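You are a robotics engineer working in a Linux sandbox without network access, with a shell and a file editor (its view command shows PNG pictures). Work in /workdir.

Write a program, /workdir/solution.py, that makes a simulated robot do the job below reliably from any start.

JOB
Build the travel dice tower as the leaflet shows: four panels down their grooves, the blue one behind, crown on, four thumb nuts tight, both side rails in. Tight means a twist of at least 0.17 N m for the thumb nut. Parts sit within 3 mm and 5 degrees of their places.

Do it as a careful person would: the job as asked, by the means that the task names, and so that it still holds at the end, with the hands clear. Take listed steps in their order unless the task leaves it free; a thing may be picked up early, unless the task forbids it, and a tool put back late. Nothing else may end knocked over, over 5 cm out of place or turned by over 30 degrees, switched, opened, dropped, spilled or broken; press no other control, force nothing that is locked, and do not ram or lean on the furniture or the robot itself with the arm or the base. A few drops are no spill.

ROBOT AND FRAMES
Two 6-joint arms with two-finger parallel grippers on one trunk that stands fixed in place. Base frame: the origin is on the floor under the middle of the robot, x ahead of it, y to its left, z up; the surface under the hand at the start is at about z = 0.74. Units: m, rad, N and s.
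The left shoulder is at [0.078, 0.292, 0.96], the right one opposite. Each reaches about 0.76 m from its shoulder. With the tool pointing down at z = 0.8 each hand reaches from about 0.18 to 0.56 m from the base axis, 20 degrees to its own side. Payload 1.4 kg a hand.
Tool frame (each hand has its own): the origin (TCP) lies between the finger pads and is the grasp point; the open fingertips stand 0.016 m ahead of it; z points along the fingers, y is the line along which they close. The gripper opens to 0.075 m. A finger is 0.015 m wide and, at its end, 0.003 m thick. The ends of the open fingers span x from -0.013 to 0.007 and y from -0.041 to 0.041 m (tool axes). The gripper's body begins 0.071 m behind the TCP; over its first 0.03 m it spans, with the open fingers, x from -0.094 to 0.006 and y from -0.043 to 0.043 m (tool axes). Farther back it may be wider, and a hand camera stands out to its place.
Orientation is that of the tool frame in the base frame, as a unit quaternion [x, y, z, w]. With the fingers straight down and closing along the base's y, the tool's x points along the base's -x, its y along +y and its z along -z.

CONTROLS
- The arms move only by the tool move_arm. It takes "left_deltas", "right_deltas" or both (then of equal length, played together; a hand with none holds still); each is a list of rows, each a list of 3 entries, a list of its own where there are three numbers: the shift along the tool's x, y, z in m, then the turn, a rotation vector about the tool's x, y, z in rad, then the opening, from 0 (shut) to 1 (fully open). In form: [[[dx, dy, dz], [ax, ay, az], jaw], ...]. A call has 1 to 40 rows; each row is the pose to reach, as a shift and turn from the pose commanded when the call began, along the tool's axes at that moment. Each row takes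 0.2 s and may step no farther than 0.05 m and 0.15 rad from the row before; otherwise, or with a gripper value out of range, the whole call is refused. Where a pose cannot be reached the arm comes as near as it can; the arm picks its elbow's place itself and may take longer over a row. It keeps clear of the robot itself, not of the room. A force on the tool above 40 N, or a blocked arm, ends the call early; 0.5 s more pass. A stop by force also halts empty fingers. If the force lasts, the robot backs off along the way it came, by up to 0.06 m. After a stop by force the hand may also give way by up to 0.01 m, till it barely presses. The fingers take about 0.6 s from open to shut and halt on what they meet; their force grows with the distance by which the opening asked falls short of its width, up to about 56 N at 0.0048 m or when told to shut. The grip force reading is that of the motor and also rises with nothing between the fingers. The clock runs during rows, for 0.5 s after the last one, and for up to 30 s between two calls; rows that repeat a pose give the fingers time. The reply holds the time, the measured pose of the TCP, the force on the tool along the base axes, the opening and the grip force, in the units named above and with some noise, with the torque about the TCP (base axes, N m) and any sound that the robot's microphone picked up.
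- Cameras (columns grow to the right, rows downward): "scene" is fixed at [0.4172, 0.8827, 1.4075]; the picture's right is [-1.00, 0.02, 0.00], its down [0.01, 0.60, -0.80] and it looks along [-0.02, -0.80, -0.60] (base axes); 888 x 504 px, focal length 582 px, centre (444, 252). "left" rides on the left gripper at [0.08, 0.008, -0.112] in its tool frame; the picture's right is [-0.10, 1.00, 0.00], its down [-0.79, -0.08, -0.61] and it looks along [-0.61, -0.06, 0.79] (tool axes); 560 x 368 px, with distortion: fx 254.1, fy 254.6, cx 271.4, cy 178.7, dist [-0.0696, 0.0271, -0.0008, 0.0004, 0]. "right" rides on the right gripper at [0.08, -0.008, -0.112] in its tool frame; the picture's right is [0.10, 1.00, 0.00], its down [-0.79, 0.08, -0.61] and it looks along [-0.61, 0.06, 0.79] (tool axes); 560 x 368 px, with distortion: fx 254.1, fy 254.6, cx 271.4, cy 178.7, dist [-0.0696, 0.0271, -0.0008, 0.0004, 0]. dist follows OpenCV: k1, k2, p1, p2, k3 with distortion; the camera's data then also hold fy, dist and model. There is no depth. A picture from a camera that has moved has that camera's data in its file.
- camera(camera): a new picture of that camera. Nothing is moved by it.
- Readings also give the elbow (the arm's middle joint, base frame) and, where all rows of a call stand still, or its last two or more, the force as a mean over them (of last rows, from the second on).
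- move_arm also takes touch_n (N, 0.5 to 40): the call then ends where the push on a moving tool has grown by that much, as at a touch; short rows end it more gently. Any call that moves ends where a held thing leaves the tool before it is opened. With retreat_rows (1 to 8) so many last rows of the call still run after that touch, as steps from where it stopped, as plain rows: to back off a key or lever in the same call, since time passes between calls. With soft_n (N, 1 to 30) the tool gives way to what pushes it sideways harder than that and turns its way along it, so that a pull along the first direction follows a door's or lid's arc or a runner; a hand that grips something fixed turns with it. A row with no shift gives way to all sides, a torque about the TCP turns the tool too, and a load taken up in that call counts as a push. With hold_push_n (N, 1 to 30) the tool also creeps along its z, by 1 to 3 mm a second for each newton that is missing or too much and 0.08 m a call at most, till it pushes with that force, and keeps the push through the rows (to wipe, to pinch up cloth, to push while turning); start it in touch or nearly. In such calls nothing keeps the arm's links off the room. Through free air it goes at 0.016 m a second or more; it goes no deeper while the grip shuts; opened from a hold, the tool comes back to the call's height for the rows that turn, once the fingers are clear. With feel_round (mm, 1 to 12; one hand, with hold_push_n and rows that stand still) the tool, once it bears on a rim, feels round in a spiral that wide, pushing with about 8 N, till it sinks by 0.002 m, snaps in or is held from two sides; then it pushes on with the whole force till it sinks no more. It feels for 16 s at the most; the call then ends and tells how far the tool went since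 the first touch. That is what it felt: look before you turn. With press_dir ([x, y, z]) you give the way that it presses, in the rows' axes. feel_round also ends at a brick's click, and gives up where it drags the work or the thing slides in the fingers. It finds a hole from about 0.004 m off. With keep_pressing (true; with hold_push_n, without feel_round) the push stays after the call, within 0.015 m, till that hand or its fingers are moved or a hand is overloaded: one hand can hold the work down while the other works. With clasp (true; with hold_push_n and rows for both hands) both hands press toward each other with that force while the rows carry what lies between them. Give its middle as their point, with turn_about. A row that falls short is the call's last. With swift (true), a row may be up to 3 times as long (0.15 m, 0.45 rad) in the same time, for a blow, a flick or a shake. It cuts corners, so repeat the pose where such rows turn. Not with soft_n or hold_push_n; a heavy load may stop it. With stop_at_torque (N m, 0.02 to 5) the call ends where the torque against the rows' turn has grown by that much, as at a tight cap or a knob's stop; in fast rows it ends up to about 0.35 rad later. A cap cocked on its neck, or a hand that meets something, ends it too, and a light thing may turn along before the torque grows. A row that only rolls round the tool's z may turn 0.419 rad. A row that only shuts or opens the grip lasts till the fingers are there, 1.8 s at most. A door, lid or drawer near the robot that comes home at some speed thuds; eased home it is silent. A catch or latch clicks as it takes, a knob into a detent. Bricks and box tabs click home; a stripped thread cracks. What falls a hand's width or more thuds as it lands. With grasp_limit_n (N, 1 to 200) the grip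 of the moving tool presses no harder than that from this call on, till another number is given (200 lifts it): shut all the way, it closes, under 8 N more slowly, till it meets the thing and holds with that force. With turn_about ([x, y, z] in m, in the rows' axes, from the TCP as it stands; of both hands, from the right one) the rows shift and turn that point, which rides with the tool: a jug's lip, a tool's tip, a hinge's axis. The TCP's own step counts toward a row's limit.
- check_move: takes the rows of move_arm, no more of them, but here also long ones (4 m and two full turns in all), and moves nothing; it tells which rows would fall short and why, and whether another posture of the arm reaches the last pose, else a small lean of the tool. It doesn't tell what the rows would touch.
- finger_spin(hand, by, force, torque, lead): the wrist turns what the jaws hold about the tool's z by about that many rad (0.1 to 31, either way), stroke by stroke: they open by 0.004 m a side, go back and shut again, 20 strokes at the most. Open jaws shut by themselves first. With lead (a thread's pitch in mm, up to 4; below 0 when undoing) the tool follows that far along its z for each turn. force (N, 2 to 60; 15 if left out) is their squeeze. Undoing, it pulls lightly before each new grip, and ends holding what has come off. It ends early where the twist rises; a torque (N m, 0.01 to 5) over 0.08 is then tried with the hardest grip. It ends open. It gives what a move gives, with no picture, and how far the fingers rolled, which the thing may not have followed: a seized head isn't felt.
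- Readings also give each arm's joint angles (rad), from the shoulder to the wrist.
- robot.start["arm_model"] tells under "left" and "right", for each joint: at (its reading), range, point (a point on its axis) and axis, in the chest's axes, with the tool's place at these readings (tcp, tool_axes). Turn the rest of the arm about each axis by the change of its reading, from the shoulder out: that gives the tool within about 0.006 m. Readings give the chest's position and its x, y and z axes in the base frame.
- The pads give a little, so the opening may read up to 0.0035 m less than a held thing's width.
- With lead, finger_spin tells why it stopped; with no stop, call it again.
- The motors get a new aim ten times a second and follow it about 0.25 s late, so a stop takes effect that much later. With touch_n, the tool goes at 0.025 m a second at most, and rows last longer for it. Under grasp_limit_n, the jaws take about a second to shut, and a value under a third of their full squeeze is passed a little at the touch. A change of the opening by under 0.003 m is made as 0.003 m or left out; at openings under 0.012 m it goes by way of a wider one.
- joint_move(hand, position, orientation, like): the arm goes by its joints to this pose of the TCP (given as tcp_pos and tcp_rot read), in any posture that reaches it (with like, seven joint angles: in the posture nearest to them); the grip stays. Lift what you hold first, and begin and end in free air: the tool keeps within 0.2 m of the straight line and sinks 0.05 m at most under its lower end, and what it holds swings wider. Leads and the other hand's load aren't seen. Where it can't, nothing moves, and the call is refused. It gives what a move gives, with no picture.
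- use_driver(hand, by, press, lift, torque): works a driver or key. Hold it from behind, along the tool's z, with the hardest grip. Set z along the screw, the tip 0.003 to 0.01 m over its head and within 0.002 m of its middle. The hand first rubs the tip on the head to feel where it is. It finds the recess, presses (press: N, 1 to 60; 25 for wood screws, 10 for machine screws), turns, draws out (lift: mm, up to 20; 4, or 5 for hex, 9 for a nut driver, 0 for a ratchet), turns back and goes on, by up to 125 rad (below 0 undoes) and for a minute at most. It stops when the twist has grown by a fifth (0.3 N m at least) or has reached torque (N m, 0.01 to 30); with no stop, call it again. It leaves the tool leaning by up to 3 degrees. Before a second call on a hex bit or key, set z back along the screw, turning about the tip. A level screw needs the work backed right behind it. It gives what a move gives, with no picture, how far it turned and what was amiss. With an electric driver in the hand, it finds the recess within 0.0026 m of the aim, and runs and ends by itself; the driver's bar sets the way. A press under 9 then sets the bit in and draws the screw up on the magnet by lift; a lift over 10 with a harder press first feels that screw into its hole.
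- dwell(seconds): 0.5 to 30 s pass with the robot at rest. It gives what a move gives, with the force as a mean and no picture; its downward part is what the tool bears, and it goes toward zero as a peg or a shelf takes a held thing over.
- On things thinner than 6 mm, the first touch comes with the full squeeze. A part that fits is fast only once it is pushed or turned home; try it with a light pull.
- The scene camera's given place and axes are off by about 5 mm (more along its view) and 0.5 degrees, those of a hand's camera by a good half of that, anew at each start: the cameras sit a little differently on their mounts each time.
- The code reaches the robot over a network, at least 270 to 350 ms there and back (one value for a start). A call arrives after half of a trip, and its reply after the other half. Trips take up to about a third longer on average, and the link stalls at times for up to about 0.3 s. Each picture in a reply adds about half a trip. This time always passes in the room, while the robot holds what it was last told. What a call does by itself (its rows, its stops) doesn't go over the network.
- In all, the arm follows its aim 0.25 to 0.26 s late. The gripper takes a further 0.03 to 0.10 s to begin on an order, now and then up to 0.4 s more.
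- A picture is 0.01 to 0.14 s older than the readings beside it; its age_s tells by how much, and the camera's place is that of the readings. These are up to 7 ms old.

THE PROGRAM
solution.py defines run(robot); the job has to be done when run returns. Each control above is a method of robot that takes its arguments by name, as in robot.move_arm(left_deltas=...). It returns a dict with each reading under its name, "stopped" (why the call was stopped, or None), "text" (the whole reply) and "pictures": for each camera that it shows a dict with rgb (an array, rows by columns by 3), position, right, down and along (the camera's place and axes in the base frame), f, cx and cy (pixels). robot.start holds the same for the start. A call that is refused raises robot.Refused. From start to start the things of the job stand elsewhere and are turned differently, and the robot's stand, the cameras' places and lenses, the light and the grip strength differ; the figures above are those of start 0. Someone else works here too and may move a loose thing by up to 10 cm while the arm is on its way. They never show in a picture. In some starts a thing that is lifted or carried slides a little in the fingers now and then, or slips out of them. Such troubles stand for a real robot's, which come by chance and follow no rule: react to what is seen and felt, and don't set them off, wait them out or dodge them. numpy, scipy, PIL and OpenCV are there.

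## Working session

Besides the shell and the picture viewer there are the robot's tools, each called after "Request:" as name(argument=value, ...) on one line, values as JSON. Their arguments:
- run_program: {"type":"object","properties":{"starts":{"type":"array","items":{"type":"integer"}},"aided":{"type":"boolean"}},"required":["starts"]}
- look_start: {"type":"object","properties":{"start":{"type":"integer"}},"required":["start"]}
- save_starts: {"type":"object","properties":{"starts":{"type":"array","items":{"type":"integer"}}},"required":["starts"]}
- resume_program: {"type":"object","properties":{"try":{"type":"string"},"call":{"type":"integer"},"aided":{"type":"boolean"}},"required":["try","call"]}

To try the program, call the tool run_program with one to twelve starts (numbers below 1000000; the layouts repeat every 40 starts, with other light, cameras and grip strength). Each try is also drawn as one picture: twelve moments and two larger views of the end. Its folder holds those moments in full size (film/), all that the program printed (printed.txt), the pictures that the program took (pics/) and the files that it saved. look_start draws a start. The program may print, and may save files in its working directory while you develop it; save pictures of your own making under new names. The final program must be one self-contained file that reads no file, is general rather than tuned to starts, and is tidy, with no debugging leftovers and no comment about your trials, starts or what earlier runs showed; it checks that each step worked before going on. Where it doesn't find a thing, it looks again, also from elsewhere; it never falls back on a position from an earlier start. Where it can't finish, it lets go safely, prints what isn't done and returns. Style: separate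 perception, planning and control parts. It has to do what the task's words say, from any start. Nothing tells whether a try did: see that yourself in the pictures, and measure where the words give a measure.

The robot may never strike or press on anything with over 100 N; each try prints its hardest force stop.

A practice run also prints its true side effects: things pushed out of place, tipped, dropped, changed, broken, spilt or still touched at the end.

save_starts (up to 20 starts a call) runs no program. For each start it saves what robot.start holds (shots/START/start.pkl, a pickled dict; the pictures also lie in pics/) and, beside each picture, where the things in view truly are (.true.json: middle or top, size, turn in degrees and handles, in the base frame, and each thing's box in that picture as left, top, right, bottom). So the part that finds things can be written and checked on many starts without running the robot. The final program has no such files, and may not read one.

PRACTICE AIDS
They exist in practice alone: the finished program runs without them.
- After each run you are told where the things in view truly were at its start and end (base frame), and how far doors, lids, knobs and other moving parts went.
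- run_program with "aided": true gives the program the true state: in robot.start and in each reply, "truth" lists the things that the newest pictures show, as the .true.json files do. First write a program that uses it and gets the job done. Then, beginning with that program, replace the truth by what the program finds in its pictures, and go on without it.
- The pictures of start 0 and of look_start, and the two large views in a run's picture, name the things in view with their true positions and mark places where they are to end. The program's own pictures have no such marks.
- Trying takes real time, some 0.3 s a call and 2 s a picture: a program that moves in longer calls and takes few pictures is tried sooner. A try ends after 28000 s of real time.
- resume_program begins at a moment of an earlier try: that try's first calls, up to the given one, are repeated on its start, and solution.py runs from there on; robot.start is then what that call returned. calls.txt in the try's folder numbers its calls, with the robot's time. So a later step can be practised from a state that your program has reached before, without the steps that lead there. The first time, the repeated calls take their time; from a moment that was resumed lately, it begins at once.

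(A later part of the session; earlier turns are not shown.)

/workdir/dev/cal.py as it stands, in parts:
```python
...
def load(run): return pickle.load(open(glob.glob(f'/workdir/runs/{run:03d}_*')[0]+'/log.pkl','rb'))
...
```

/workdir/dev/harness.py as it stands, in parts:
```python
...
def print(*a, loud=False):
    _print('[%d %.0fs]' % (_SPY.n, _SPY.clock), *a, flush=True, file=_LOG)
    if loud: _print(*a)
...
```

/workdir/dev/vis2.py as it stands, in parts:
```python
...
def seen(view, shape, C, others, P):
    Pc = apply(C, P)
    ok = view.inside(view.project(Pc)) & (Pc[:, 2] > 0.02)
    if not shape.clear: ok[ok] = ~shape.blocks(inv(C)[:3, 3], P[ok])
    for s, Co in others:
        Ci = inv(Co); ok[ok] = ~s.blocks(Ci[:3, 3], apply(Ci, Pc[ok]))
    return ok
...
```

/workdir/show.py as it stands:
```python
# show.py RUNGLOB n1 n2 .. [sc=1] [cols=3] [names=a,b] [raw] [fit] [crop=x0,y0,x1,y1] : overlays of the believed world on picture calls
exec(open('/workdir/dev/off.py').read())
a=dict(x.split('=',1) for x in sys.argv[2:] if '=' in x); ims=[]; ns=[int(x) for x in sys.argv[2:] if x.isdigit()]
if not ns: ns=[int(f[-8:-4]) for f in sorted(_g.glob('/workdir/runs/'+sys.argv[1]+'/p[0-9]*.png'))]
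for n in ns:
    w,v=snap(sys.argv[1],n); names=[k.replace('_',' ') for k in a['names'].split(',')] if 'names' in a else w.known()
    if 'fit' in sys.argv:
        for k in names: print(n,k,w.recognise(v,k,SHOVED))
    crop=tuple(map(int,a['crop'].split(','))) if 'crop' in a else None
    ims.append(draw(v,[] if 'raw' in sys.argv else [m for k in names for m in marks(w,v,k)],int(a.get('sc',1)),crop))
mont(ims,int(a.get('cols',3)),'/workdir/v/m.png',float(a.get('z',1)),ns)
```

```bash
cd /workdir; awk '/===== fit the nut 3/,/ZZZ/' runs/024_start82/log.txt | grep -v "see . \(frame\|crown\) True" | cut -c1-175 | head -150
```

```text
[268 635s] ===== fit the nut 3
[270 646s]   see r nut 3 True (0.78 n68 c1.0 s2) moved 0.2 0.0 0.2s
[276 658s] gripped nut 3 0.0212 [-0.0013  0.0001 -0.0017 -0.0031 -0.0009  0.0007]
[278 660s]   see r nut 3 True (0.73 n60 c1.0 s1) moved 0.8 0.0 0.2s
[281 669s]   see l nut 3 False (0.36 n22 c0.8 s3) (0.41 n22 c0.8 s3) (0.38 n22 c0.8 s4) moved 0.0 0.0 0.4s
[282 669s]   see r nut 3 True (0.62 n59 c1.0 s5) moved 0.2 1.1 0.0s
[282 669s] watch [-1.1148 -0.7539 12.0627 -0.0188  0.0011  0.0112] doubt 0.96
[284 675s]   see l nut 3 False (0.30 n22 c0.7 s6) (0.37 n21 c0.7 s9) (0.39 n21 c0.7 s9) moved 0.0 0.0 0.3s
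[285 675s]   see r nut 3 True (0.68 n61 c1.0 s5) moved 0.2 0.9 0.0s
[285 675s] watch [-0.9104 -0.6754 11.8204 -0.032   0.0007  0.019 ] doubt 0.83
[287 679s]   see l nut 3 False (0.32 n26 c0.8 s5) (0.46 n25 c0.7 s17) (0.37 n25 c0.8 s5) moved 0.0 0.0 0.3s
[288 679s]   see r nut 3 True (0.66 n61 c1.0 s3) moved 0.1 0.5 0.0s
[288 679s] watch [-0.8678 -0.6554 11.6655 -0.0395  0.0005  0.0235] doubt 0.76
[288 679s] fit the nut 3: the nut 3 cannot be seen well enough over the frame
[292 686s]   see l nut 3 True (0.24 n20 c0.9 s1) (0.47 n19 c0.6 s15) (0.54 n18 c1.0 s62) moved 3.1 20.9 0.3s
[293 686s]   see r nut 3 True (0.57 n63 c1.0 s25) moved 1.2 11.4 0.1s
[293 686s] watch [ 3.912  -1.4381 11.8116 -0.1511 -0.0097  0.0842] doubt 0.87
[295 693s]   see l nut 3 False (0.23 n28 c0.8 s1) (0.47 n32 c0.9 s51) (0.47 n32 c0.9 s51) moved 0.0 0.0 0.4s
[296 693s]   see r nut 3 True (0.65 n62 c1.0 s13) moved 1.5 4.6 0.0s
[296 693s] watch [ 2.5293 -0.7999 12.0429 -0.0821 -0.0049  0.0411] doubt 0.75
[298 703s]   see l frame False (0.50 n647 c0.7 s1) moved 0.0 0.0 0.2s
[298 703s]   see l nut 3 True (0.57 n23 c1.0 s8) moved 1.1 0.6 0.0s
[299 703s]   see r nut 3 True (0.63 n62 c1.0 s4) moved 0.3 0.7 0.0s
[299 703s] watch [ 2.9263 -1.0757 11.2928 -0.0782 -0.0041  0.0441] doubt 0.50
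[302 710s]   see l frame False (0.49 n632 c0.7 s3) moved 0.0 0.0 0.1s
[302 710s]   see l nut 3 False (0.37 n21 c1.0 s1) (0.43 n18 c1.0 s28) (0.46 n18 c1.0 s30) moved 0.0 0.0 0.5s
[303 710s]   see r nut 3 True (0.63 n62 c1.0 s3) moved 0.2 0.4 0.0s
[303 710s] watch [-0.3862  0.4294  4.3018  0.005  -0.001  -0.0035] doubt 0.52
[307 722s] steer [ 0.  0. -5.] -> [ 0.4126 -0.2731 -1.6381 -0.0109  0.0009  0.0064] [-1.0, -1.0, -1.3]
[308 722s]   see l frame False (0.50 n636 c0.8 s2) moved 0.0 0.0 0.2s
[308 722s]   see l nut 3 False (0.28 n23 c0.8 s6) (0.45 n16 c1.0 s36) (0.46 n16 c1.0 s38) moved 0.0 0.0 0.5s
[309 722s]   see r nut 3 True (0.68 n62 c1.0 s2) moved 0.2 0.2 0.0s
[309 722s] watch [ 0.2023 -0.9746 -1.546  -0.0091  0.0001  0.0076] doubt 0.51
[310 727s] steer [ 0.   0.  -5.   0.   1.2] -> [ 1.03   -0.6149 -1.5081 -0.0073  1.2023 -0.0116] [1.6, 3.0, 2.1]
[311 729s] steer [0.  0.  6.  0.  1.2] -> [-0.4407  0.5688  4.9937 -0.0009  1.1993 -0.0026] [-1.2, -1.3, -2.0]
[314 742s] steer [-0. -0. -5.] -> [ 2.7404 -1.3265 -1.3364 -0.0166 -0.0031  0.0047] [-0.7, -0.5, -0.6]
[315 742s]   see l nut 3 False (0.30 n19 c1.0 s1) (0.44 n16 c1.0 s27) (0.41 n14 c1.0 s9) moved 0.0 0.0 0.4s
[316 742s]   see r nut 3 True (0.64 n62 c1.0 s2) moved 0.1 0.2 0.0s
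[316 742s] watch [ 2.905  -0.9809 -1.6242 -0.0144 -0.0045  0.0024] doubt 0.50
[317 747s] steer [ 0.   0.  -5.   0.   1.2] -> [ 0.8033 -0.8585 -1.6162 -0.0112  1.1945 -0.0223] [-2.6, -3.5, -0.2]
[318 748s] steer [0.  0.  6.  0.  1.2] -> [-1.5131 -0.5488  6.934   0.0004  1.1962 -0.0091] [-0.9, -0.4, -0.6]
[323 768s] steer [ 0.  0. -5.] -> [ 0.9596 -0.6636 -1.2123 -0.0093 -0.0024  0.0046] [1.4, -0.3, 2.9]
[324 768s]   see l frame False (0.49 n640 c0.7 s3) moved 0.0 0.0 0.1s
[324 768s]   see l nut 3 True (0.30 n10 c1.0 s4) (0.51 n16 c1.0 s31) moved 3.3 0.6 0.2s
[325 768s]   see r nut 3 True (0.73 n62 c1.0 s1) moved 0.1 0.1 0.0s
[325 768s] watch [ 0.5474 -1.0229 -0.3637 -0.0005 -0.0029 -0.003 ] doubt 0.41
[326 772s] steer [ 0.   0.  -5.   0.   1.2] -> [ 2.1614 -1.2494 -0.5447 -0.0154  1.194  -0.0141] [3.1, 2.4, 3.1]
[327 774s] steer [0.  0.  6.  0.  1.2] -> [-1.4538  0.0402  4.7289 -0.0039  1.1958 -0.001 ] [-1.4, -0.3, -1.2]
[328 775s] fit the nut 3: the nut 3 did not go in
[333 789s]   see l nut 3 False (0.28 n24 c0.8 s1) (0.27 n23 c0.6 s3) (0.39 n26 c0.9 s16) moved 0.0 0.0 0.4s
[334 789s]   see r nut 3 True (0.65 n62 c1.0 s1) moved 0.1 0.1 0.0s
[334 789s] watch [-0.4173  0.8287  9.3615  0.0006 -0.0012  0.0035] doubt 0.43
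[339 800s]   see l nut 3 True (0.41 n20 c1.0 s3) moved 1.3 0.2 0.1s
[340 800s]   see r nut 3 True (0.71 n62 c1.0 s1) moved 0.0 0.1 0.0s
[340 800s] watch [ 0.0425 -1.123   6.9082  0.0017  0.0028 -0.0001] doubt 0.37
[343 810s] steer [ 0.  0. -5.] -> [ 0.094   0.1775 -0.0896 -0.0112 -0.003   0.006 ] [-0.9, -0.6, 1.2]
[345 810s]   see r nut 3 True (0.67 n62 c1.0 s0) moved 0.0 0.1 0.0s
[345 810s] watch [ 0.214  -0.6341 -0.357  -0.0115 -0.002   0.0071] doubt 0.39
[346 815s] steer [ 0.   0.  -5.   0.   1.2] -> [ 2.2344 -0.2313 -0.9168 -0.0108  1.195  -0.0119] [-2.6, -3.2, -0.2]
[347 817s] steer [0.  0.  6.  0.  1.2] -> [ 0.3676 -0.664   7.6775 -0.0067  1.1954 -0.0049] [-0.2, -1.7, -0.3]
[351 832s] steer [-0. -0. -5.] -> [ 1.5282 -0.7347 -0.4489 -0.0206  0.0007  0.0087] [-0.4, -0.1, 1.4]
[353 832s]   see r nut 3 True (0.70 n62 c1.0 s0) moved 0.0 0.0 0.0s
[353 832s] watch [ 1.9844 -0.9922 -0.4522 -0.0201 -0.002   0.012 ] doubt 0.39
[354 837s] steer [ 0.   0.  -5.   0.   1.2] -> [ 0.4861 -2.1093 -3.719  -0.0103  1.2003 -0.0013] [1.5, 1.2, 2.7]
[355 838s] steer [0.  0.  6.  0.  1.2] -> [ 0.3496 -1.8611 -1.7536 -0.0024  1.2038  0.0065] [-1.2, -1.4, -4.1]
[356 839s] steer [ 0.   0.  -3.   0.   1.2] -> [ 0.464  -0.5697 -4.0533  0.0017  1.2034  0.0055] [0.3, 0.7, 1.0]
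[360 843s]   see r nut 3 True (0.67 n70 c1.0 s2) moved 1.6 0.0 0.1s
[360 843s] seated [0.0001 0.0001 0.0044 0.0001 0.0004 2.618 ] 0.0007962574031384812
[360 843s] ===== fit the nut 4
[362 855s]   see r nut 4 True (0.65 n69 c1.0 s2) moved 0.3 0.0 0.2s
[368 867s] gripped nut 4 0.0212 [-0.0021 -0.0001  0.0001  0.0011 -0.0042 -0.0018]
[369 869s] # 369 move_arm ['stopped in row 6 (right hand): the held thing left the tool; the commanded pose is now the measured one']
[369 869s] fit the nut 4: the right arm stopped: stopped in row 6 (right hand): the held thing left the tool; the commanded pose is now the measured one
[377 884s]   see r tray True (0.72 n623 c1.0 s29) moved 0.2 0.1 0.3s
[379 888s]   see r nut 4 False (0.11 n55 c0.0 s18) moved 0.0 0.0 0.1s
[381 891s]   see r nut 4 False (0.12 n70 c0.0 s0) moved 0.0 0.0 0.1s
[383 897s]   see r tray True (0.89 n241 c1.0 s8) moved 0.3 0.0 0.4s
[383 897s]   see r nut 4 True (0.72 n45 c1.0 s3) moved 2.9 0.0 0.1s
[385 908s]   see r nut 4 True (0.70 n68 c1.0 s8) moved 2.0 0.0 0.2s
[391 920s] gripped nut 4 0.0227 [ 0.      0.0001  0.0005 -0.0001 -0.002   0.0061]
[393 922s]   see r nut 4 True (0.61 n60 c1.0 s3) moved 1.5 0.7 0.2s
[396 931s]   see l nut 4 False (0.34 n34 c1.0 s1) (0.42 n30 c1.0 s6) (0.38 n34 c1.0 s6) moved 0.0 0.0 0.4s
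[397 931s]   see r nut 4 True (0.60 n59 c1.0 s0) moved 0.0 0.2 0.0s
[397 931s] watch [-0.995   1.4181 12.0913  0.0037 -0.0051  0.0061] doubt 0.98
[399 937s]   see l nut 4 True (0.37 n26 c1.0 s0) (0.48 n22 c1.0 s8) moved 1.4 0.6 0.1s
[400 937s]   see r nut 4 True (0.56 n60 c1.0 s1) moved 0.1 0.1 0.0s
[400 937s] watch [-1.9437  0.696  12.7464  0.014  -0.0049  0.0145] doubt 0.65
[402 942s]   see l nut 4 True (0.49 n20 c0.9 s4) moved 0.6 0.2 0.0s
[403 942s]   see r nut 4 True (0.58 n61 c1.0 s1) moved 0.1 0.1 0.0s
[403 942s] watch [-2.284   0.3227 12.8841  0.0197 -0.0047  0.0168] doubt 0.49
[405 947s]   see l nut 4 True (0.45 n20 c0.8 s2) moved 0.9 0.0 0.0s
[406 947s]   see r nut 4 True (0.60 n61 c1.0 s1) moved 0.1 0.1 0.0s
[406 947s] watch [ 0.121   0.9694  4.6662  0.0016 -0.0014  0.0043] doubt 0.43
[408 955s] steer [ 0.  0. -5.] -> [ 0.4828 -0.0119 -2.2187 -0.0047  0.0054 -0.0011] [-1.9, -1.3, -0.2]
[409 955s]   see l nut 4 True (0.54 n19 c1.0 s3) moved 1.1 0.1 0.0s
[410 955s]   see r nut 4 True (0.61 n61 c1.0 s5) moved 0.1 0.1 0.0s
[410 955s] watch [ 1.0669  0.2259 -1.8282 -0.0049  0.0039 -0.0025] doubt 0.38
[411 960s] steer [ 0.   0.  -5.   0.   1.2] -> [ 0.3845 -1.4541 -2.7178 -0.0011  1.1962 -0.0069] [-1.4, -1.1, -2.7]
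[412 961s] steer [0.  0.  6.  0.  1.2] -> [-0.8975 -1.3111 -1.6326 -0.0024  1.2031  0.0042] [-2.5, -1.8, -5.8]
[413 962s] steer [ 0.   0.  -3.   0.   1.2] -> [ 0.0834 -0.9385 -2.1696 -0.0037  1.2024  0.0002] [1.3, 0.2, 1.5]
[416 966s]   see l nut 4 False (0.37 n28 c0.8 s1) moved 0.0 0.0 0.1s
[417 966s]   see r nut 4 True (0.70 n69 c1.0 s2) moved 0.4 0.0 0.1s
[417 966s] seated [ 0.0004 -0.0001  0.0059 -0.     -0.      1.5708] 0.0006834578790599761
[417 966s] ===== tighten the nut 1
[420 977s]   see l frame False (0.50 n165 c1.0 s7) moved 0.0 0.0 0.1s
[420 977s]   see l nut 1 True (0.55 n74 c1.0 s2) moved 0.1 0.1 0.0s
[428 994s]   see l frame False (0.48 n237 c0.6 s6) moved 0.0 0.0 0.1s
[428 994s]   see l nut 1 True (0.44 n87 c1.0 s1) moved 0.1 0.0 0.1s
[428 994s] stroke 6.191055238774029 False False
[432 1006s]   see l frame False (0.47 n237 c0.6 s8) moved 0.0 0.0 0.1s
[432 1006s]   see l nut 1 True (0.44 n88 c1.0 s2) moved 0.4 0.0 0.1s
[432 1006s] stroke 5.815879504207117 False False
[436 1017s]   see l frame False (0.50 n238 c0.7 s9) moved 0.0 0.0 0.1s
[436 1017s]   see l nut 1 True (0.42 n87 c1.0 s2) moved 0.5 0.0 0.1s
[436 1017s] stroke 5.347038386182751 False False
[440 1028s]   see l frame False (0.46 n238 c0.6 s8) moved 0.0 0.0 0.1s
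[440 1028s]   see l nut 1 True (0.40 n87 c1.0 s1) moved 0.5 0.0 0.1s
[440 1028s] stroke 4.820835448712674 False False
[444 1041s]   see l frame False (0.49 n242 c0.7 s8) moved 0.0 0.0 0.1s
[444 1041s]   see l nut 1 True (0.40 n87 c0.9 s2) moved 0.7 0.0 0.1s
[444 1041s] stroke 4.172156480176298 False False
[448 1052s]   see l frame False (0.46 n242 c0.6 s7) moved 0.0 0.0 0.1s
[448 1052s]   see l nut 1 False (0.37 n87 c0.9 s2) (0.45 n87 c0.9 s8) moved 0.0 0.0 0.3s
[448 1052s] stroke 4.161504962761992 False False
[452 1064s]   see l frame False (0.47 n243 c0.6 s9) moved 0.0 0.0 0.1s
[452 1064s]   see l nut 1 True (0.44 n87 c1.0 s2) moved 1.0 0.0 0.1s
[452 1064s] stroke 3.143398564987548 False False
[456 1075s]   see l frame False (0.42 n242 c0.5 s5) moved 0.0 0.0 0.1s
[456 1075s]   see l nut 1 True (0.45 n87 c0.9 s2) moved 0.8 0.0 0.1s
[456 1075s] stroke 2.3814089834522654 False False
[460 1087s]   see l frame False (0.47 n245 c0.6 s7) moved 0.0 0.0 0.1s
[460 1087s]   see l nut 1 True (0.41 n87 c0.9 s1) moved 0.5 0.0 0.1s
[460 1087s] stroke 1.8840507669650453 False False
[464 1098s]   see l frame False (0.47 n243 c0.6 s4) moved 0.0 0.0 0.1s
[464 1098s]   see l nut 1 True (0.44 n87 c1.0 s3) moved 0.7 0.0 0.1s
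[464 1098s] stroke 1.1282112653364373 False False
[466 1106s] # 466 move_arm ['stopped in row 5 (left hand): the torque grew by the amount asked; the commanded pose is now the measured one']
[468 1108s]   see l nut 1 True (0.57 n87 c1.0 s0) moved 0.1 0.0 0.1s
[468 1108s] stroke 1.0417611301294094 False True
[487 1134s] twists [0.0, 0.08, 0.13, 0.16, 0.2, 0.18, 0.12, 0.05, 0.0, -0.09, 0.03, 0.12, 0.23, 0.28, 0.33, 0.34, 0.39]
[489 1135s]   see l frame False (0.48 n659 c0.8 s3) moved 0.0 0.0 0.1s
[489 1135s]   see l nut 1 True (0.61 n86 c0.9 s0) moved 0.2 0.0 0.1s
[489 1135s] stroke 0.8803597043547107 True True
[491 1140s] ===== tighten the nut 2
[492 1142s] # 492 move_arm ['left hand out of reach, approached as far as the arm can: row 8 (row 8: joint 4 at its end (1 is at the shoulder); short by 0.006 m and 0.052 rad)
[492 1142s] tighten the nut 2: the left arm stopped: out of reach
[497 1148s]   see l nut 2 True (0.58 n76 c1.0 s2) moved 0.1 0.0 0.2s
[499 1154s] # 499 move_arm ['left hand out of reach, approached as far as the arm can: row 1 (row 1: joint 4 at its end (1 is at the shoulder); short by 0.007 m and 0.035 rad)
[499 1154s] tighten the nut 2: the left arm stopped: out of reach
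[502 1159s]   see l nut 2 True (0.61 n78 c1.0 s2) moved 0.0 0.1 0.2s
```

```bash
cd /workdir; awk '/===== tighten the nut 2/,/ZZZ/' runs/024_start82/log.txt | grep -v "see . " | cut -c1-220 | head -60; awk '/===== tighten the nut 4/,/ZZZ/' runs/024_start75/log.txt | grep -v "see . " | cut -c1-220 | head -30; python - <<'E'
import pickle,numpy as np
L=pickle.load(open('/workdir/runs/024_start82/calls.pkl','rb'))
for e in L:
    t=e['r'].get('truth')
    if e['n'] in (278,282,303,309,316,325,334,340,345,353,360,362,379,383) and t:
        print(e['n'],[(x['centre'],x['tilt']) for x in t if 'nut' in x['name'] and (x['centre'][0]>.38 )],[(x['centre'],x['yaw']) for x in t if 'crown' in x['name']])
E
python show.py 024_start82 281 287 298 308 324 344 cols=3 sc=1
```

```text
[491 1140s] ===== tighten the nut 2
[492 1142s] # 492 move_arm ['left hand out of reach, approached as far as the arm can: row 8 (row 8: joint 4 at its end (1 is at the shoulder); short by 0.006 m and 0.052 rad)']
[492 1142s] tighten the nut 2: the left arm stopped: out of reach
[499 1154s] # 499 move_arm ['left hand out of reach, approached as far as the arm can: row 1 (row 1: joint 4 at its end (1 is at the shoulder); short by 0.007 m and 0.035 rad)']
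[499 1154s] tighten the nut 2: the left arm stopped: out of reach
[504 1167s] # 504 move_arm ['left hand out of reach, approached as far as the arm can: row 1 (row 1: joint 4 at its end (1 is at the shoulder); short by 0.004 m and 0.017 rad)']
[504 1167s] tighten the nut 2: the left arm stopped: out of reach
[510 1177s] tighten the nut 2: the left arm does not reach that far
[515 1186s] # 515 move_arm ['left hand out of reach, approached as far as the arm can: row 1 (row 1: joint 4 at its end (1 is at the shoulder); short by 0.003 m and 0.017 rad)']
[515 1186s] tighten the nut 2: the left arm stopped: out of reach
[529 1212s] stroke 6.046679956400375 False False
[533 1225s] stroke 5.705326194010513 False False
[537 1238s] stroke 5.153771245014677 False False
[541 1250s] stroke 4.522593575447681 False False
[545 1262s] stroke 3.6440923609783735 False False
[549 1275s] stroke 3.5279757284748245 False False
[553 1287s] stroke 3.207623466133874 False False
[557 1299s] stroke 2.5844751622682014 False False
[561 1311s] stroke 2.1404146420330448 False False
[565 1325s] stroke 1.513434241688566 False False
[567 1334s] # 567 move_arm ['stopped in row 6 (left hand): the torque grew by the amount asked; the commanded pose is now the measured one']
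[569 1336s] stroke 0.6478287391158133 False True
[583 1356s] twists [0.0, 0.07, 0.09, 0.05, 0.11, 0.12, 0.2, 0.23, 0.26, 0.24, 0.34, 0.38]
[585 1358s] stroke 0.49609966807082073 True True
[587 1362s] ===== tighten the nut 3
[588 1364s] # 588 move_arm ['left hand out of reach, approached as far as the arm can: row 5 (row 5: joint 4 at its end (1 is at the shoulder); short by 0.009 m and 0.017 rad)']
[588 1364s] tighten the nut 3: the left arm stopped: out of reach
[594 1375s] tighten the nut 3: the left arm does not reach that far
[600 1394s] # 600 move_arm ['left hand out of reach, approached as far as the arm can: row 1 (row 1: joint 4 at its end (1 is at the shoulder); short by 0.004 m and 0.017 rad)']
[600 1394s] tighten the nut 3: the left arm stopped: out of reach
[608 1414s] tighten the nut 3: the left arm does not reach that far
[616 1431s] tighten the nut 3: the left arm does not reach that far
[624 1447s] tighten the nut 3: the left arm does not reach that far
[631 1465s] tighten the nut 3: the left arm does not reach that far
[631 1465s] NOT DONE tighten the nut 3
[545 1286s] ===== tighten the nut 4
[546 1287s] # 546 move_arm ['right hand out of reach, approached as far as the arm can: row 3 (row 3: joint 4 at its end (1 is at the shoulder); short by 0.009 m and 0.017 rad)']
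[546 1287s] tighten the nut 4: the right arm stopped: out of reach
[553 1296s] tighten the nut 4: the right arm does not reach that far
[562 1321s] tighten the nut 4: the right arm does not reach that far
[570 1333s] tighten the nut 4: the right arm does not reach that far
[575 1344s] # 575 move_arm ['right hand out of reach, approached as far as the arm can: row 9 (row 9: joint 4 at its end (1 is at the shoulder); short by 0.005 m and 0.052 rad)']
[575 1344s] tighten the nut 4: the right arm stopped: out of reach
[581 1360s] tighten the nut 4: the right arm does not reach that far
[586 1368s] tighten the nut 4: the right arm does not reach that far
[586 1368s] NOT DONE tighten the nut 4
278 [([0.569, -0.424, 0.753], 0), ([0.563, -0.478, 0.777], 2), ([0.398, 0.05, 0.918], 0)] [([0.355, 0.004, 0.899], -88.0)]
282 [([0.569, -0.424, 0.753], 0), ([0.398, 0.05, 0.918], 0)] [([0.355, 0.004, 0.899], -88.0)]
303 [([0.569, -0.424, 0.753], 0), ([0.398, 0.05, 0.918], 0)] [([0.355, 0.004, 0.899], -88.0)]
309 [([0.569, -0.424, 0.753], 0), ([0.398, 0.05, 0.918], 0)] [([0.355, 0.004, 0.899], -88.0)]
316 [([0.569, -0.424, 0.753], 0), ([0.398, 0.05, 0.918], 0)] [([0.355, 0.004, 0.899], -88.0)]
325 [([0.569, -0.424, 0.753], 0), ([0.398, 0.05, 0.918], 0)] [([0.355, 0.004, 0.899], -88.0)]
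334 [([0.569, -0.424, 0.753], 0), ([0.398, 0.05, 0.918], 0)] [([0.355, 0.004, 0.899], -88.0)]
340 [([0.569, -0.424, 0.753], 0), ([0.398, 0.05, 0.918], 0)] [([0.355, 0.004, 0.899], -88.0)]
345 [([0.569, -0.424, 0.753], 0), ([0.398, 0.05, 0.918], 0)] [([0.355, 0.004, 0.899], -88.0)]
353 [([0.569, -0.424, 0.753], 0), ([0.398, 0.05, 0.918], 0)] [([0.355, 0.004, 0.899], -88.0)]
360 [([0.569, -0.424, 0.753], 0), ([0.398, 0.05, 0.918], 0)] [([0.354, 0.004, 0.899], -88.0)]
362 [([0.569, -0.424, 0.753], 0), ([0.398, 0.05, 0.918], 0)] [([0.354, 0.004, 0.899], -88.0)]
379 [([0.566, -0.425, 0.753], 0), ([0.398, 0.05, 0.918], 0)] [([0.354, 0.004, 0.899], -88.0)]
383 [([0.566, -0.425, 0.753], 0), ([0.398, 0.05, 0.918], 0)] [([0.354, 0.004, 0.899], -88.0)]
```

View /workdir/v/m.png

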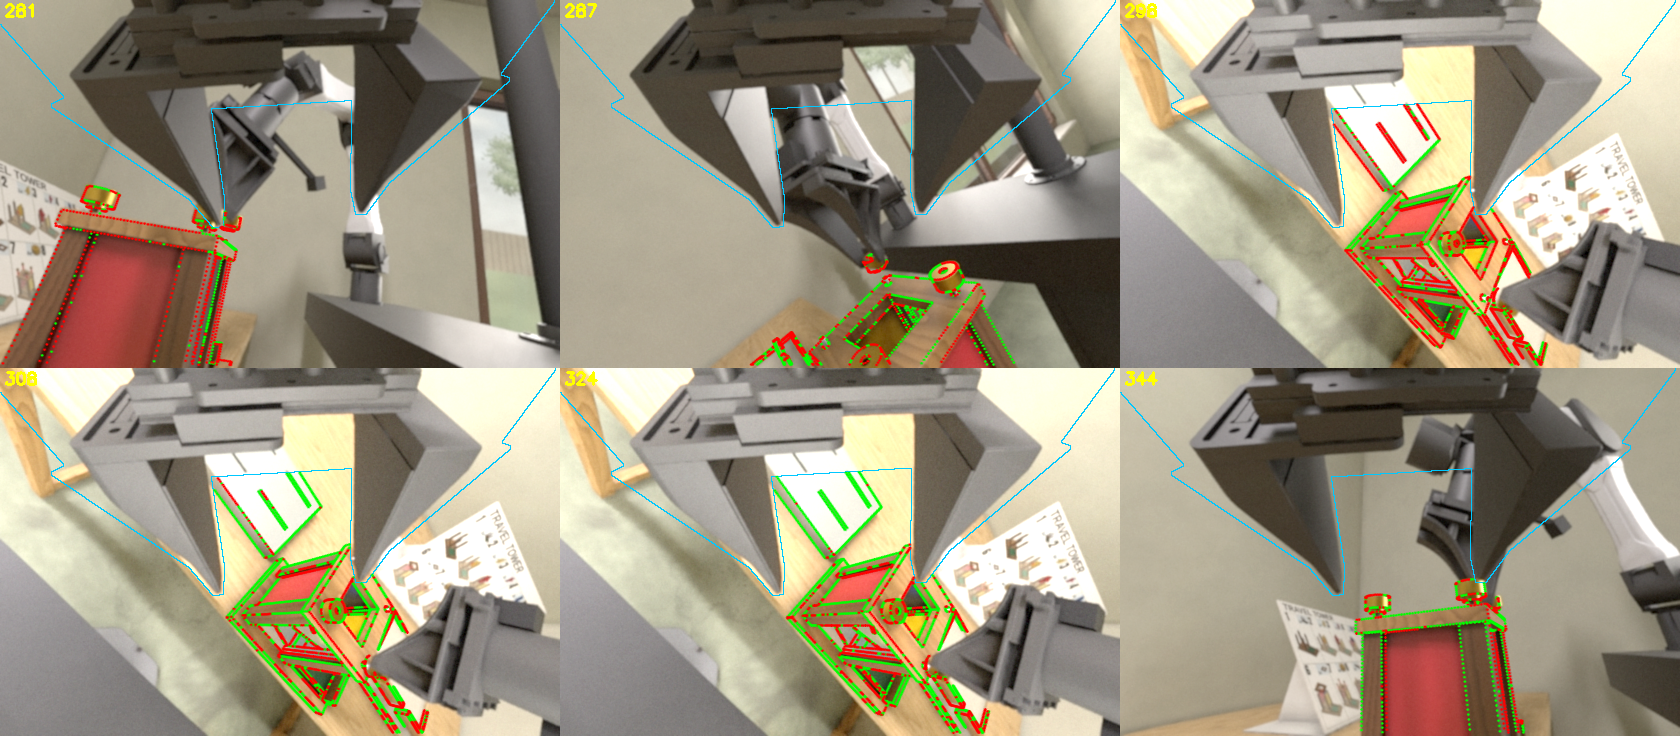

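```bash
cd /workdir; awk '/===== find the kit/,/===== set/' runs/024_start73/log.txt | grep "scan rail\|not found" | cut -c1-100; for s in 82 75 44; do grep -c "scan rail" runs/024_start$s/log.txt; done; awk '/===== fit the nut 4/,/gripped/' runs/024_start44/log.txt | cut -c1-150; grep -h "out of reach, appr" runs/*/log.txt | sed 's/.*as far as the arm can//' | cut -c1-150 | sort | uniq | head -20; python show.py 024_start73 $(awk '/===== find the kit/,/===== set/' runs/024_start73/log.txt | grep "scan rail" | sed 's/\[\([0-9]*\) .*/\1/' | head -9 | tr '\n' ' ') cols=3
```

```text
[18 50s]   scan rail 1 0.43 0.42 0.40 0.38 0.34
[20 59s]   scan rail 1 0.85 0.65 0.49 0.48 0.40 0.40 0.32
[22 71s]   scan rail 1 0.80 0.80 0.74 0.69 0.67 0.66 0.66 0.64
[24 83s]   scan rail 1 0.77 0.50 0.45 0.42 0.41 0.41
[26 91s]   scan rail 2 0.55 0.42 0.41 0.39 0.35 0.31
[28 98s]   scan rail 2 0.67 0.65 0.65 0.65 0.60 0.60 0.43
[30 104s]   scan rail 2 0.71 0.52 0.43 0.39 0.38 0.38
[32 111s]   scan rail 2 0.71 0.63 0.59 0.44 0.34 0.33 0.31
[34 120s]   scan rail 2 0.62 0.55 0.54 0.52 0.43 0.42 0.33 0.33
[36 127s]   scan rail 2 0.58 0.48 0.42 0.39 0.37 0.37 0.31
[38 135s]   scan rail 2 0.42 0.41 0.40 0.39 0.34 0.33 0.31 0.31
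[40 144s]   scan rail 2 0.54 0.52 0.49 0.47 0.44 0.38 0.33 0.33
[42 150s]   scan rail 2 0.62 0.61 0.52 0.51 0.46 0.42 0.39
[44 159s]   scan rail 2 0.51 0.47 0.42 0.41 0.40 0.37
[46 165s]   scan rail 2 0.51 0.50 0.48 0.46 0.43 0.41 0.39
[48 172s]   scan rail 2 0.91 0.69 0.59 0.43 0.42
[48 172s] find the kit: the rail 2 was not found
[54 190s]   scan rail 2 0.73 0.63 0.56 0.52 0.48 0.44 0.39 0.37
[56 198s]   scan rail 2 0.92 0.49 0.46 0.44 0.43 0.43 0.42 0.39
4
2
4
[281 654s] ===== fit the nut 4
[283 666s]   see r nut 4 False (0.04 n62 c0.0 s2) (0.10 n61 c0.0 s130) moved 0.0 0.0 0.3s
[283 666s] fit the nut 4: the nut 4 is not where it was
[287 677s]   see l crown True (0.79 n336 c1.0 s2) moved 0.2 0.0 0.3s
[287 677s]   see l frame True (0.73 n661 c1.0 s1) moved 0.1 0.0 0.1s
[289 684s]   see r tray True (0.91 n600 c1.0 s2) moved 0.1 0.0 0.3s
[291 688s]   see r nut 4 False (0.07 n72 c0.0 s6) (0.08 n70 c0.0 s19) moved 0.0 0.0 0.3s
[293 691s]   see r nut 4 False (0.02 n61 c0.0 s0) (0.09 n61 c0.0 s110) moved 0.0 0.0 0.3s
[295 696s]   see r tray True (0.93 n390 c1.0 s0) moved 0.0 0.0 0.3s
[295 696s]   scan nut 4 
[297 701s]   see r tray True (0.83 n421 c1.0 s0) moved 0.0 0.0 0.3s
[297 701s]   see r frame True (0.78 n286 c1.0 s3) moved 0.1 0.0 0.2s
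[297 701s]   scan nut 4 0.68
[299 707s]   see r tray True (0.88 n526 c1.0 s1) moved 0.0 0.0 0.3s
[299 707s]   see r crown True (0.66 n25 c1.0 s1) moved 0.1 0.0 0.1s
[299 707s]   see r frame True (0.59 n504 c0.7 s5) moved 0.1 0.0 0.1s
[299 707s]   scan nut 4 0.76
[301 716s]   see r nut 4 True (0.76 n64 c1.0 s1) moved 0.1 0.0 0.2s
[306 726s] gripped nut 4 0.0211 [0.0014 0.0001 0.0003 0.0002 0.0069 0.0045]
: row 1 (row 1: joint 4 at its end (1 is at the shoulder); short by 0.003 m and 0.017 rad)']
: row 1 (row 1: joint 4 at its end (1 is at the shoulder); short by 0.004 m and 0.017 rad)']
: row 1 (row 1: joint 4 at its end (1 is at the shoulder); short by 0.007 m and 0.035 rad)']
: row 3 (row 3: joint 4 at its end (1 is at the shoulder); short by 0.009 m and 0.017 rad)']
: row 5 (row 5: joint 4 at its end (1 is at the shoulder); short by 0.009 m and 0.017 rad)']
: row 8 (row 8: joint 4 at its end (1 is at the shoulder); short by 0.006 m and 0.052 rad)']
: row 9 (row 9: joint 4 at its end (1 is at the shoulder); short by 0.005 m and 0.052 rad)']
```

View /workdir/v/m.png

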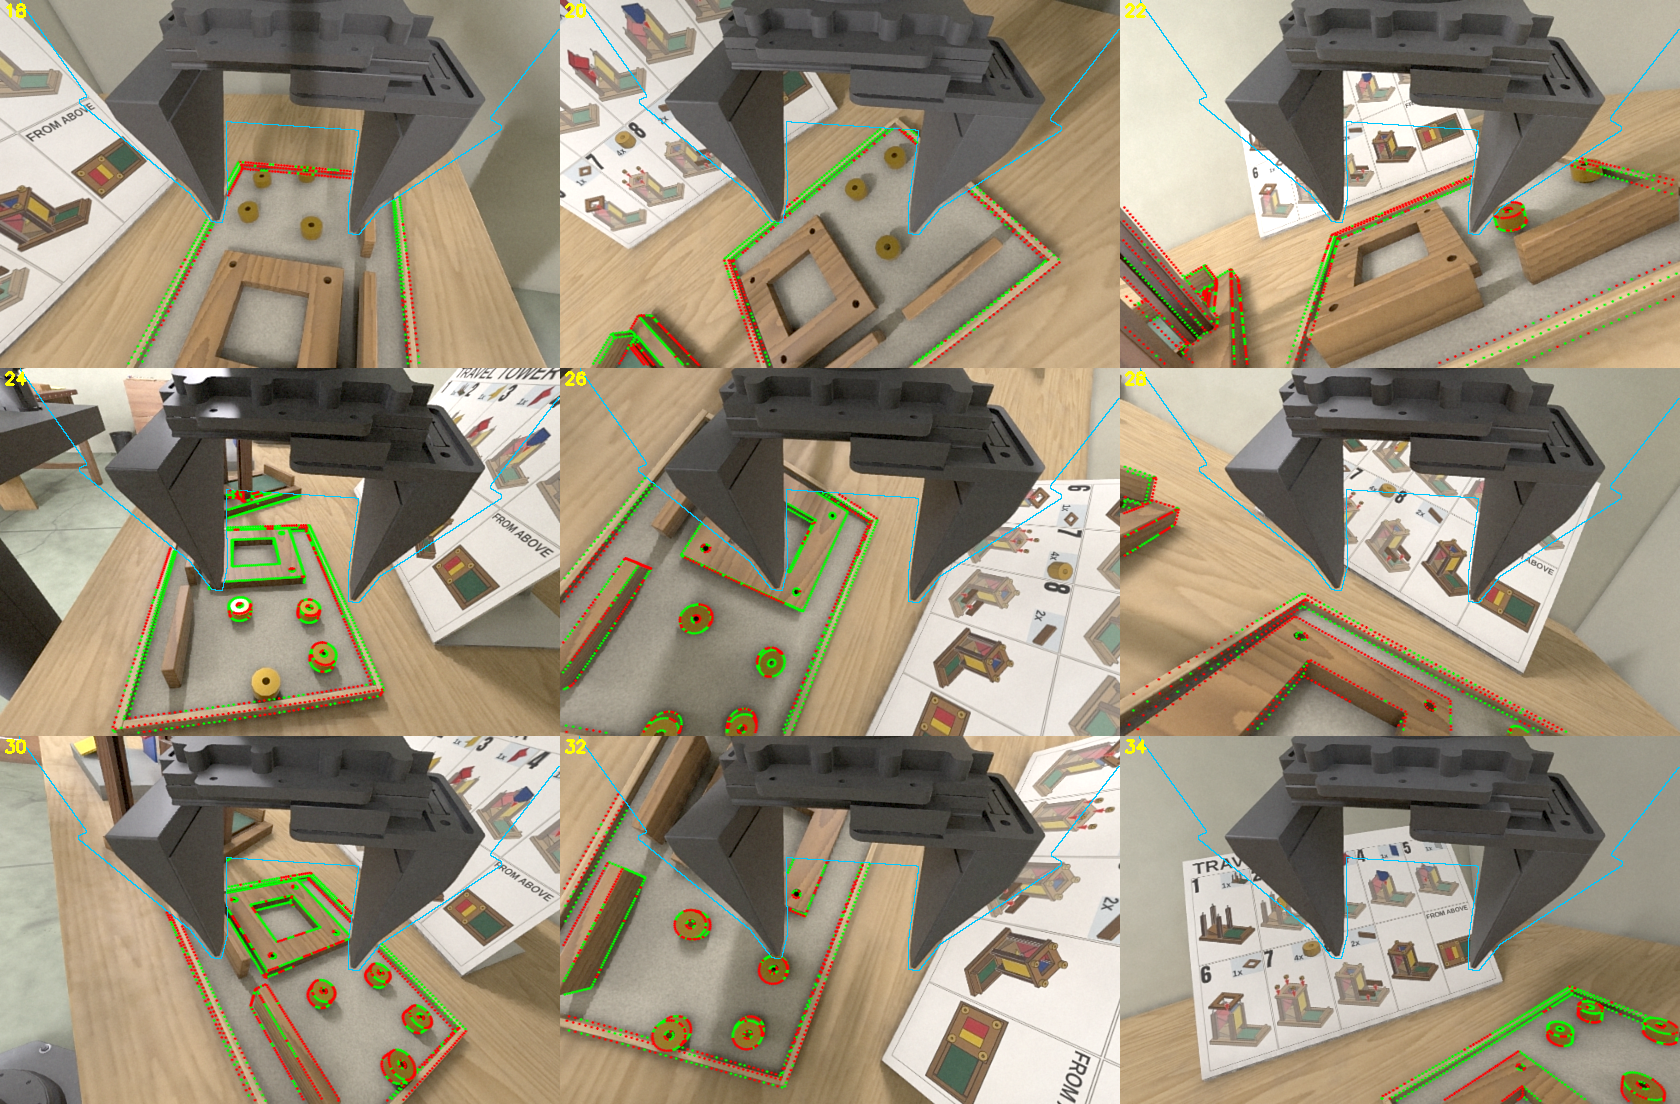

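```bash
cd /workdir; cat > dev/moves.py <<'E'
# things that changed place on the tray/table between pictures (aided runs)
import pickle,sys,glob,numpy as np
for d in sorted(sum((glob.glob('/workdir/runs/'+a) for a in sys.argv[1:]),[])):
    L=pickle.load(open(d+'/calls.pkl','rb')); seen=[]; out=[]
    for e in L:
        if e['f']!='camera': continue
        for x in e['r'].get('truth') or []:
            low=x['centre'][2]<0.7625 and x['name'] in('thumb nut','side rail','square crown','panel stand','fittings tray')
            if low and not any(n==x['name'] and np.linalg.norm(np.subtract(c,x['centre']))<.004 for n,c in seen):
                if sum(n==x['name'] for n,c in seen)>={'thumb nut':4,'side rail':2}.get(x['name'],1): out.append((e['n'],x['name'],x['centre'],x['yaw'],x['tilt']))
                seen.append((x['name'],x['centre']))
    print(d[14:],out)
E
python dev/moves.py '023*' '024*'; python show.py 024_start44 283 291 299 cols=3
```

```text
023_start42 []
023_start43 []
023_start57 []
023_start65 []
024_start44 [(283, 'thumb nut', [0.479, -0.278, 0.753], 135.0, 0)]
024_start73 []
024_start75 []
024_start82 []
```

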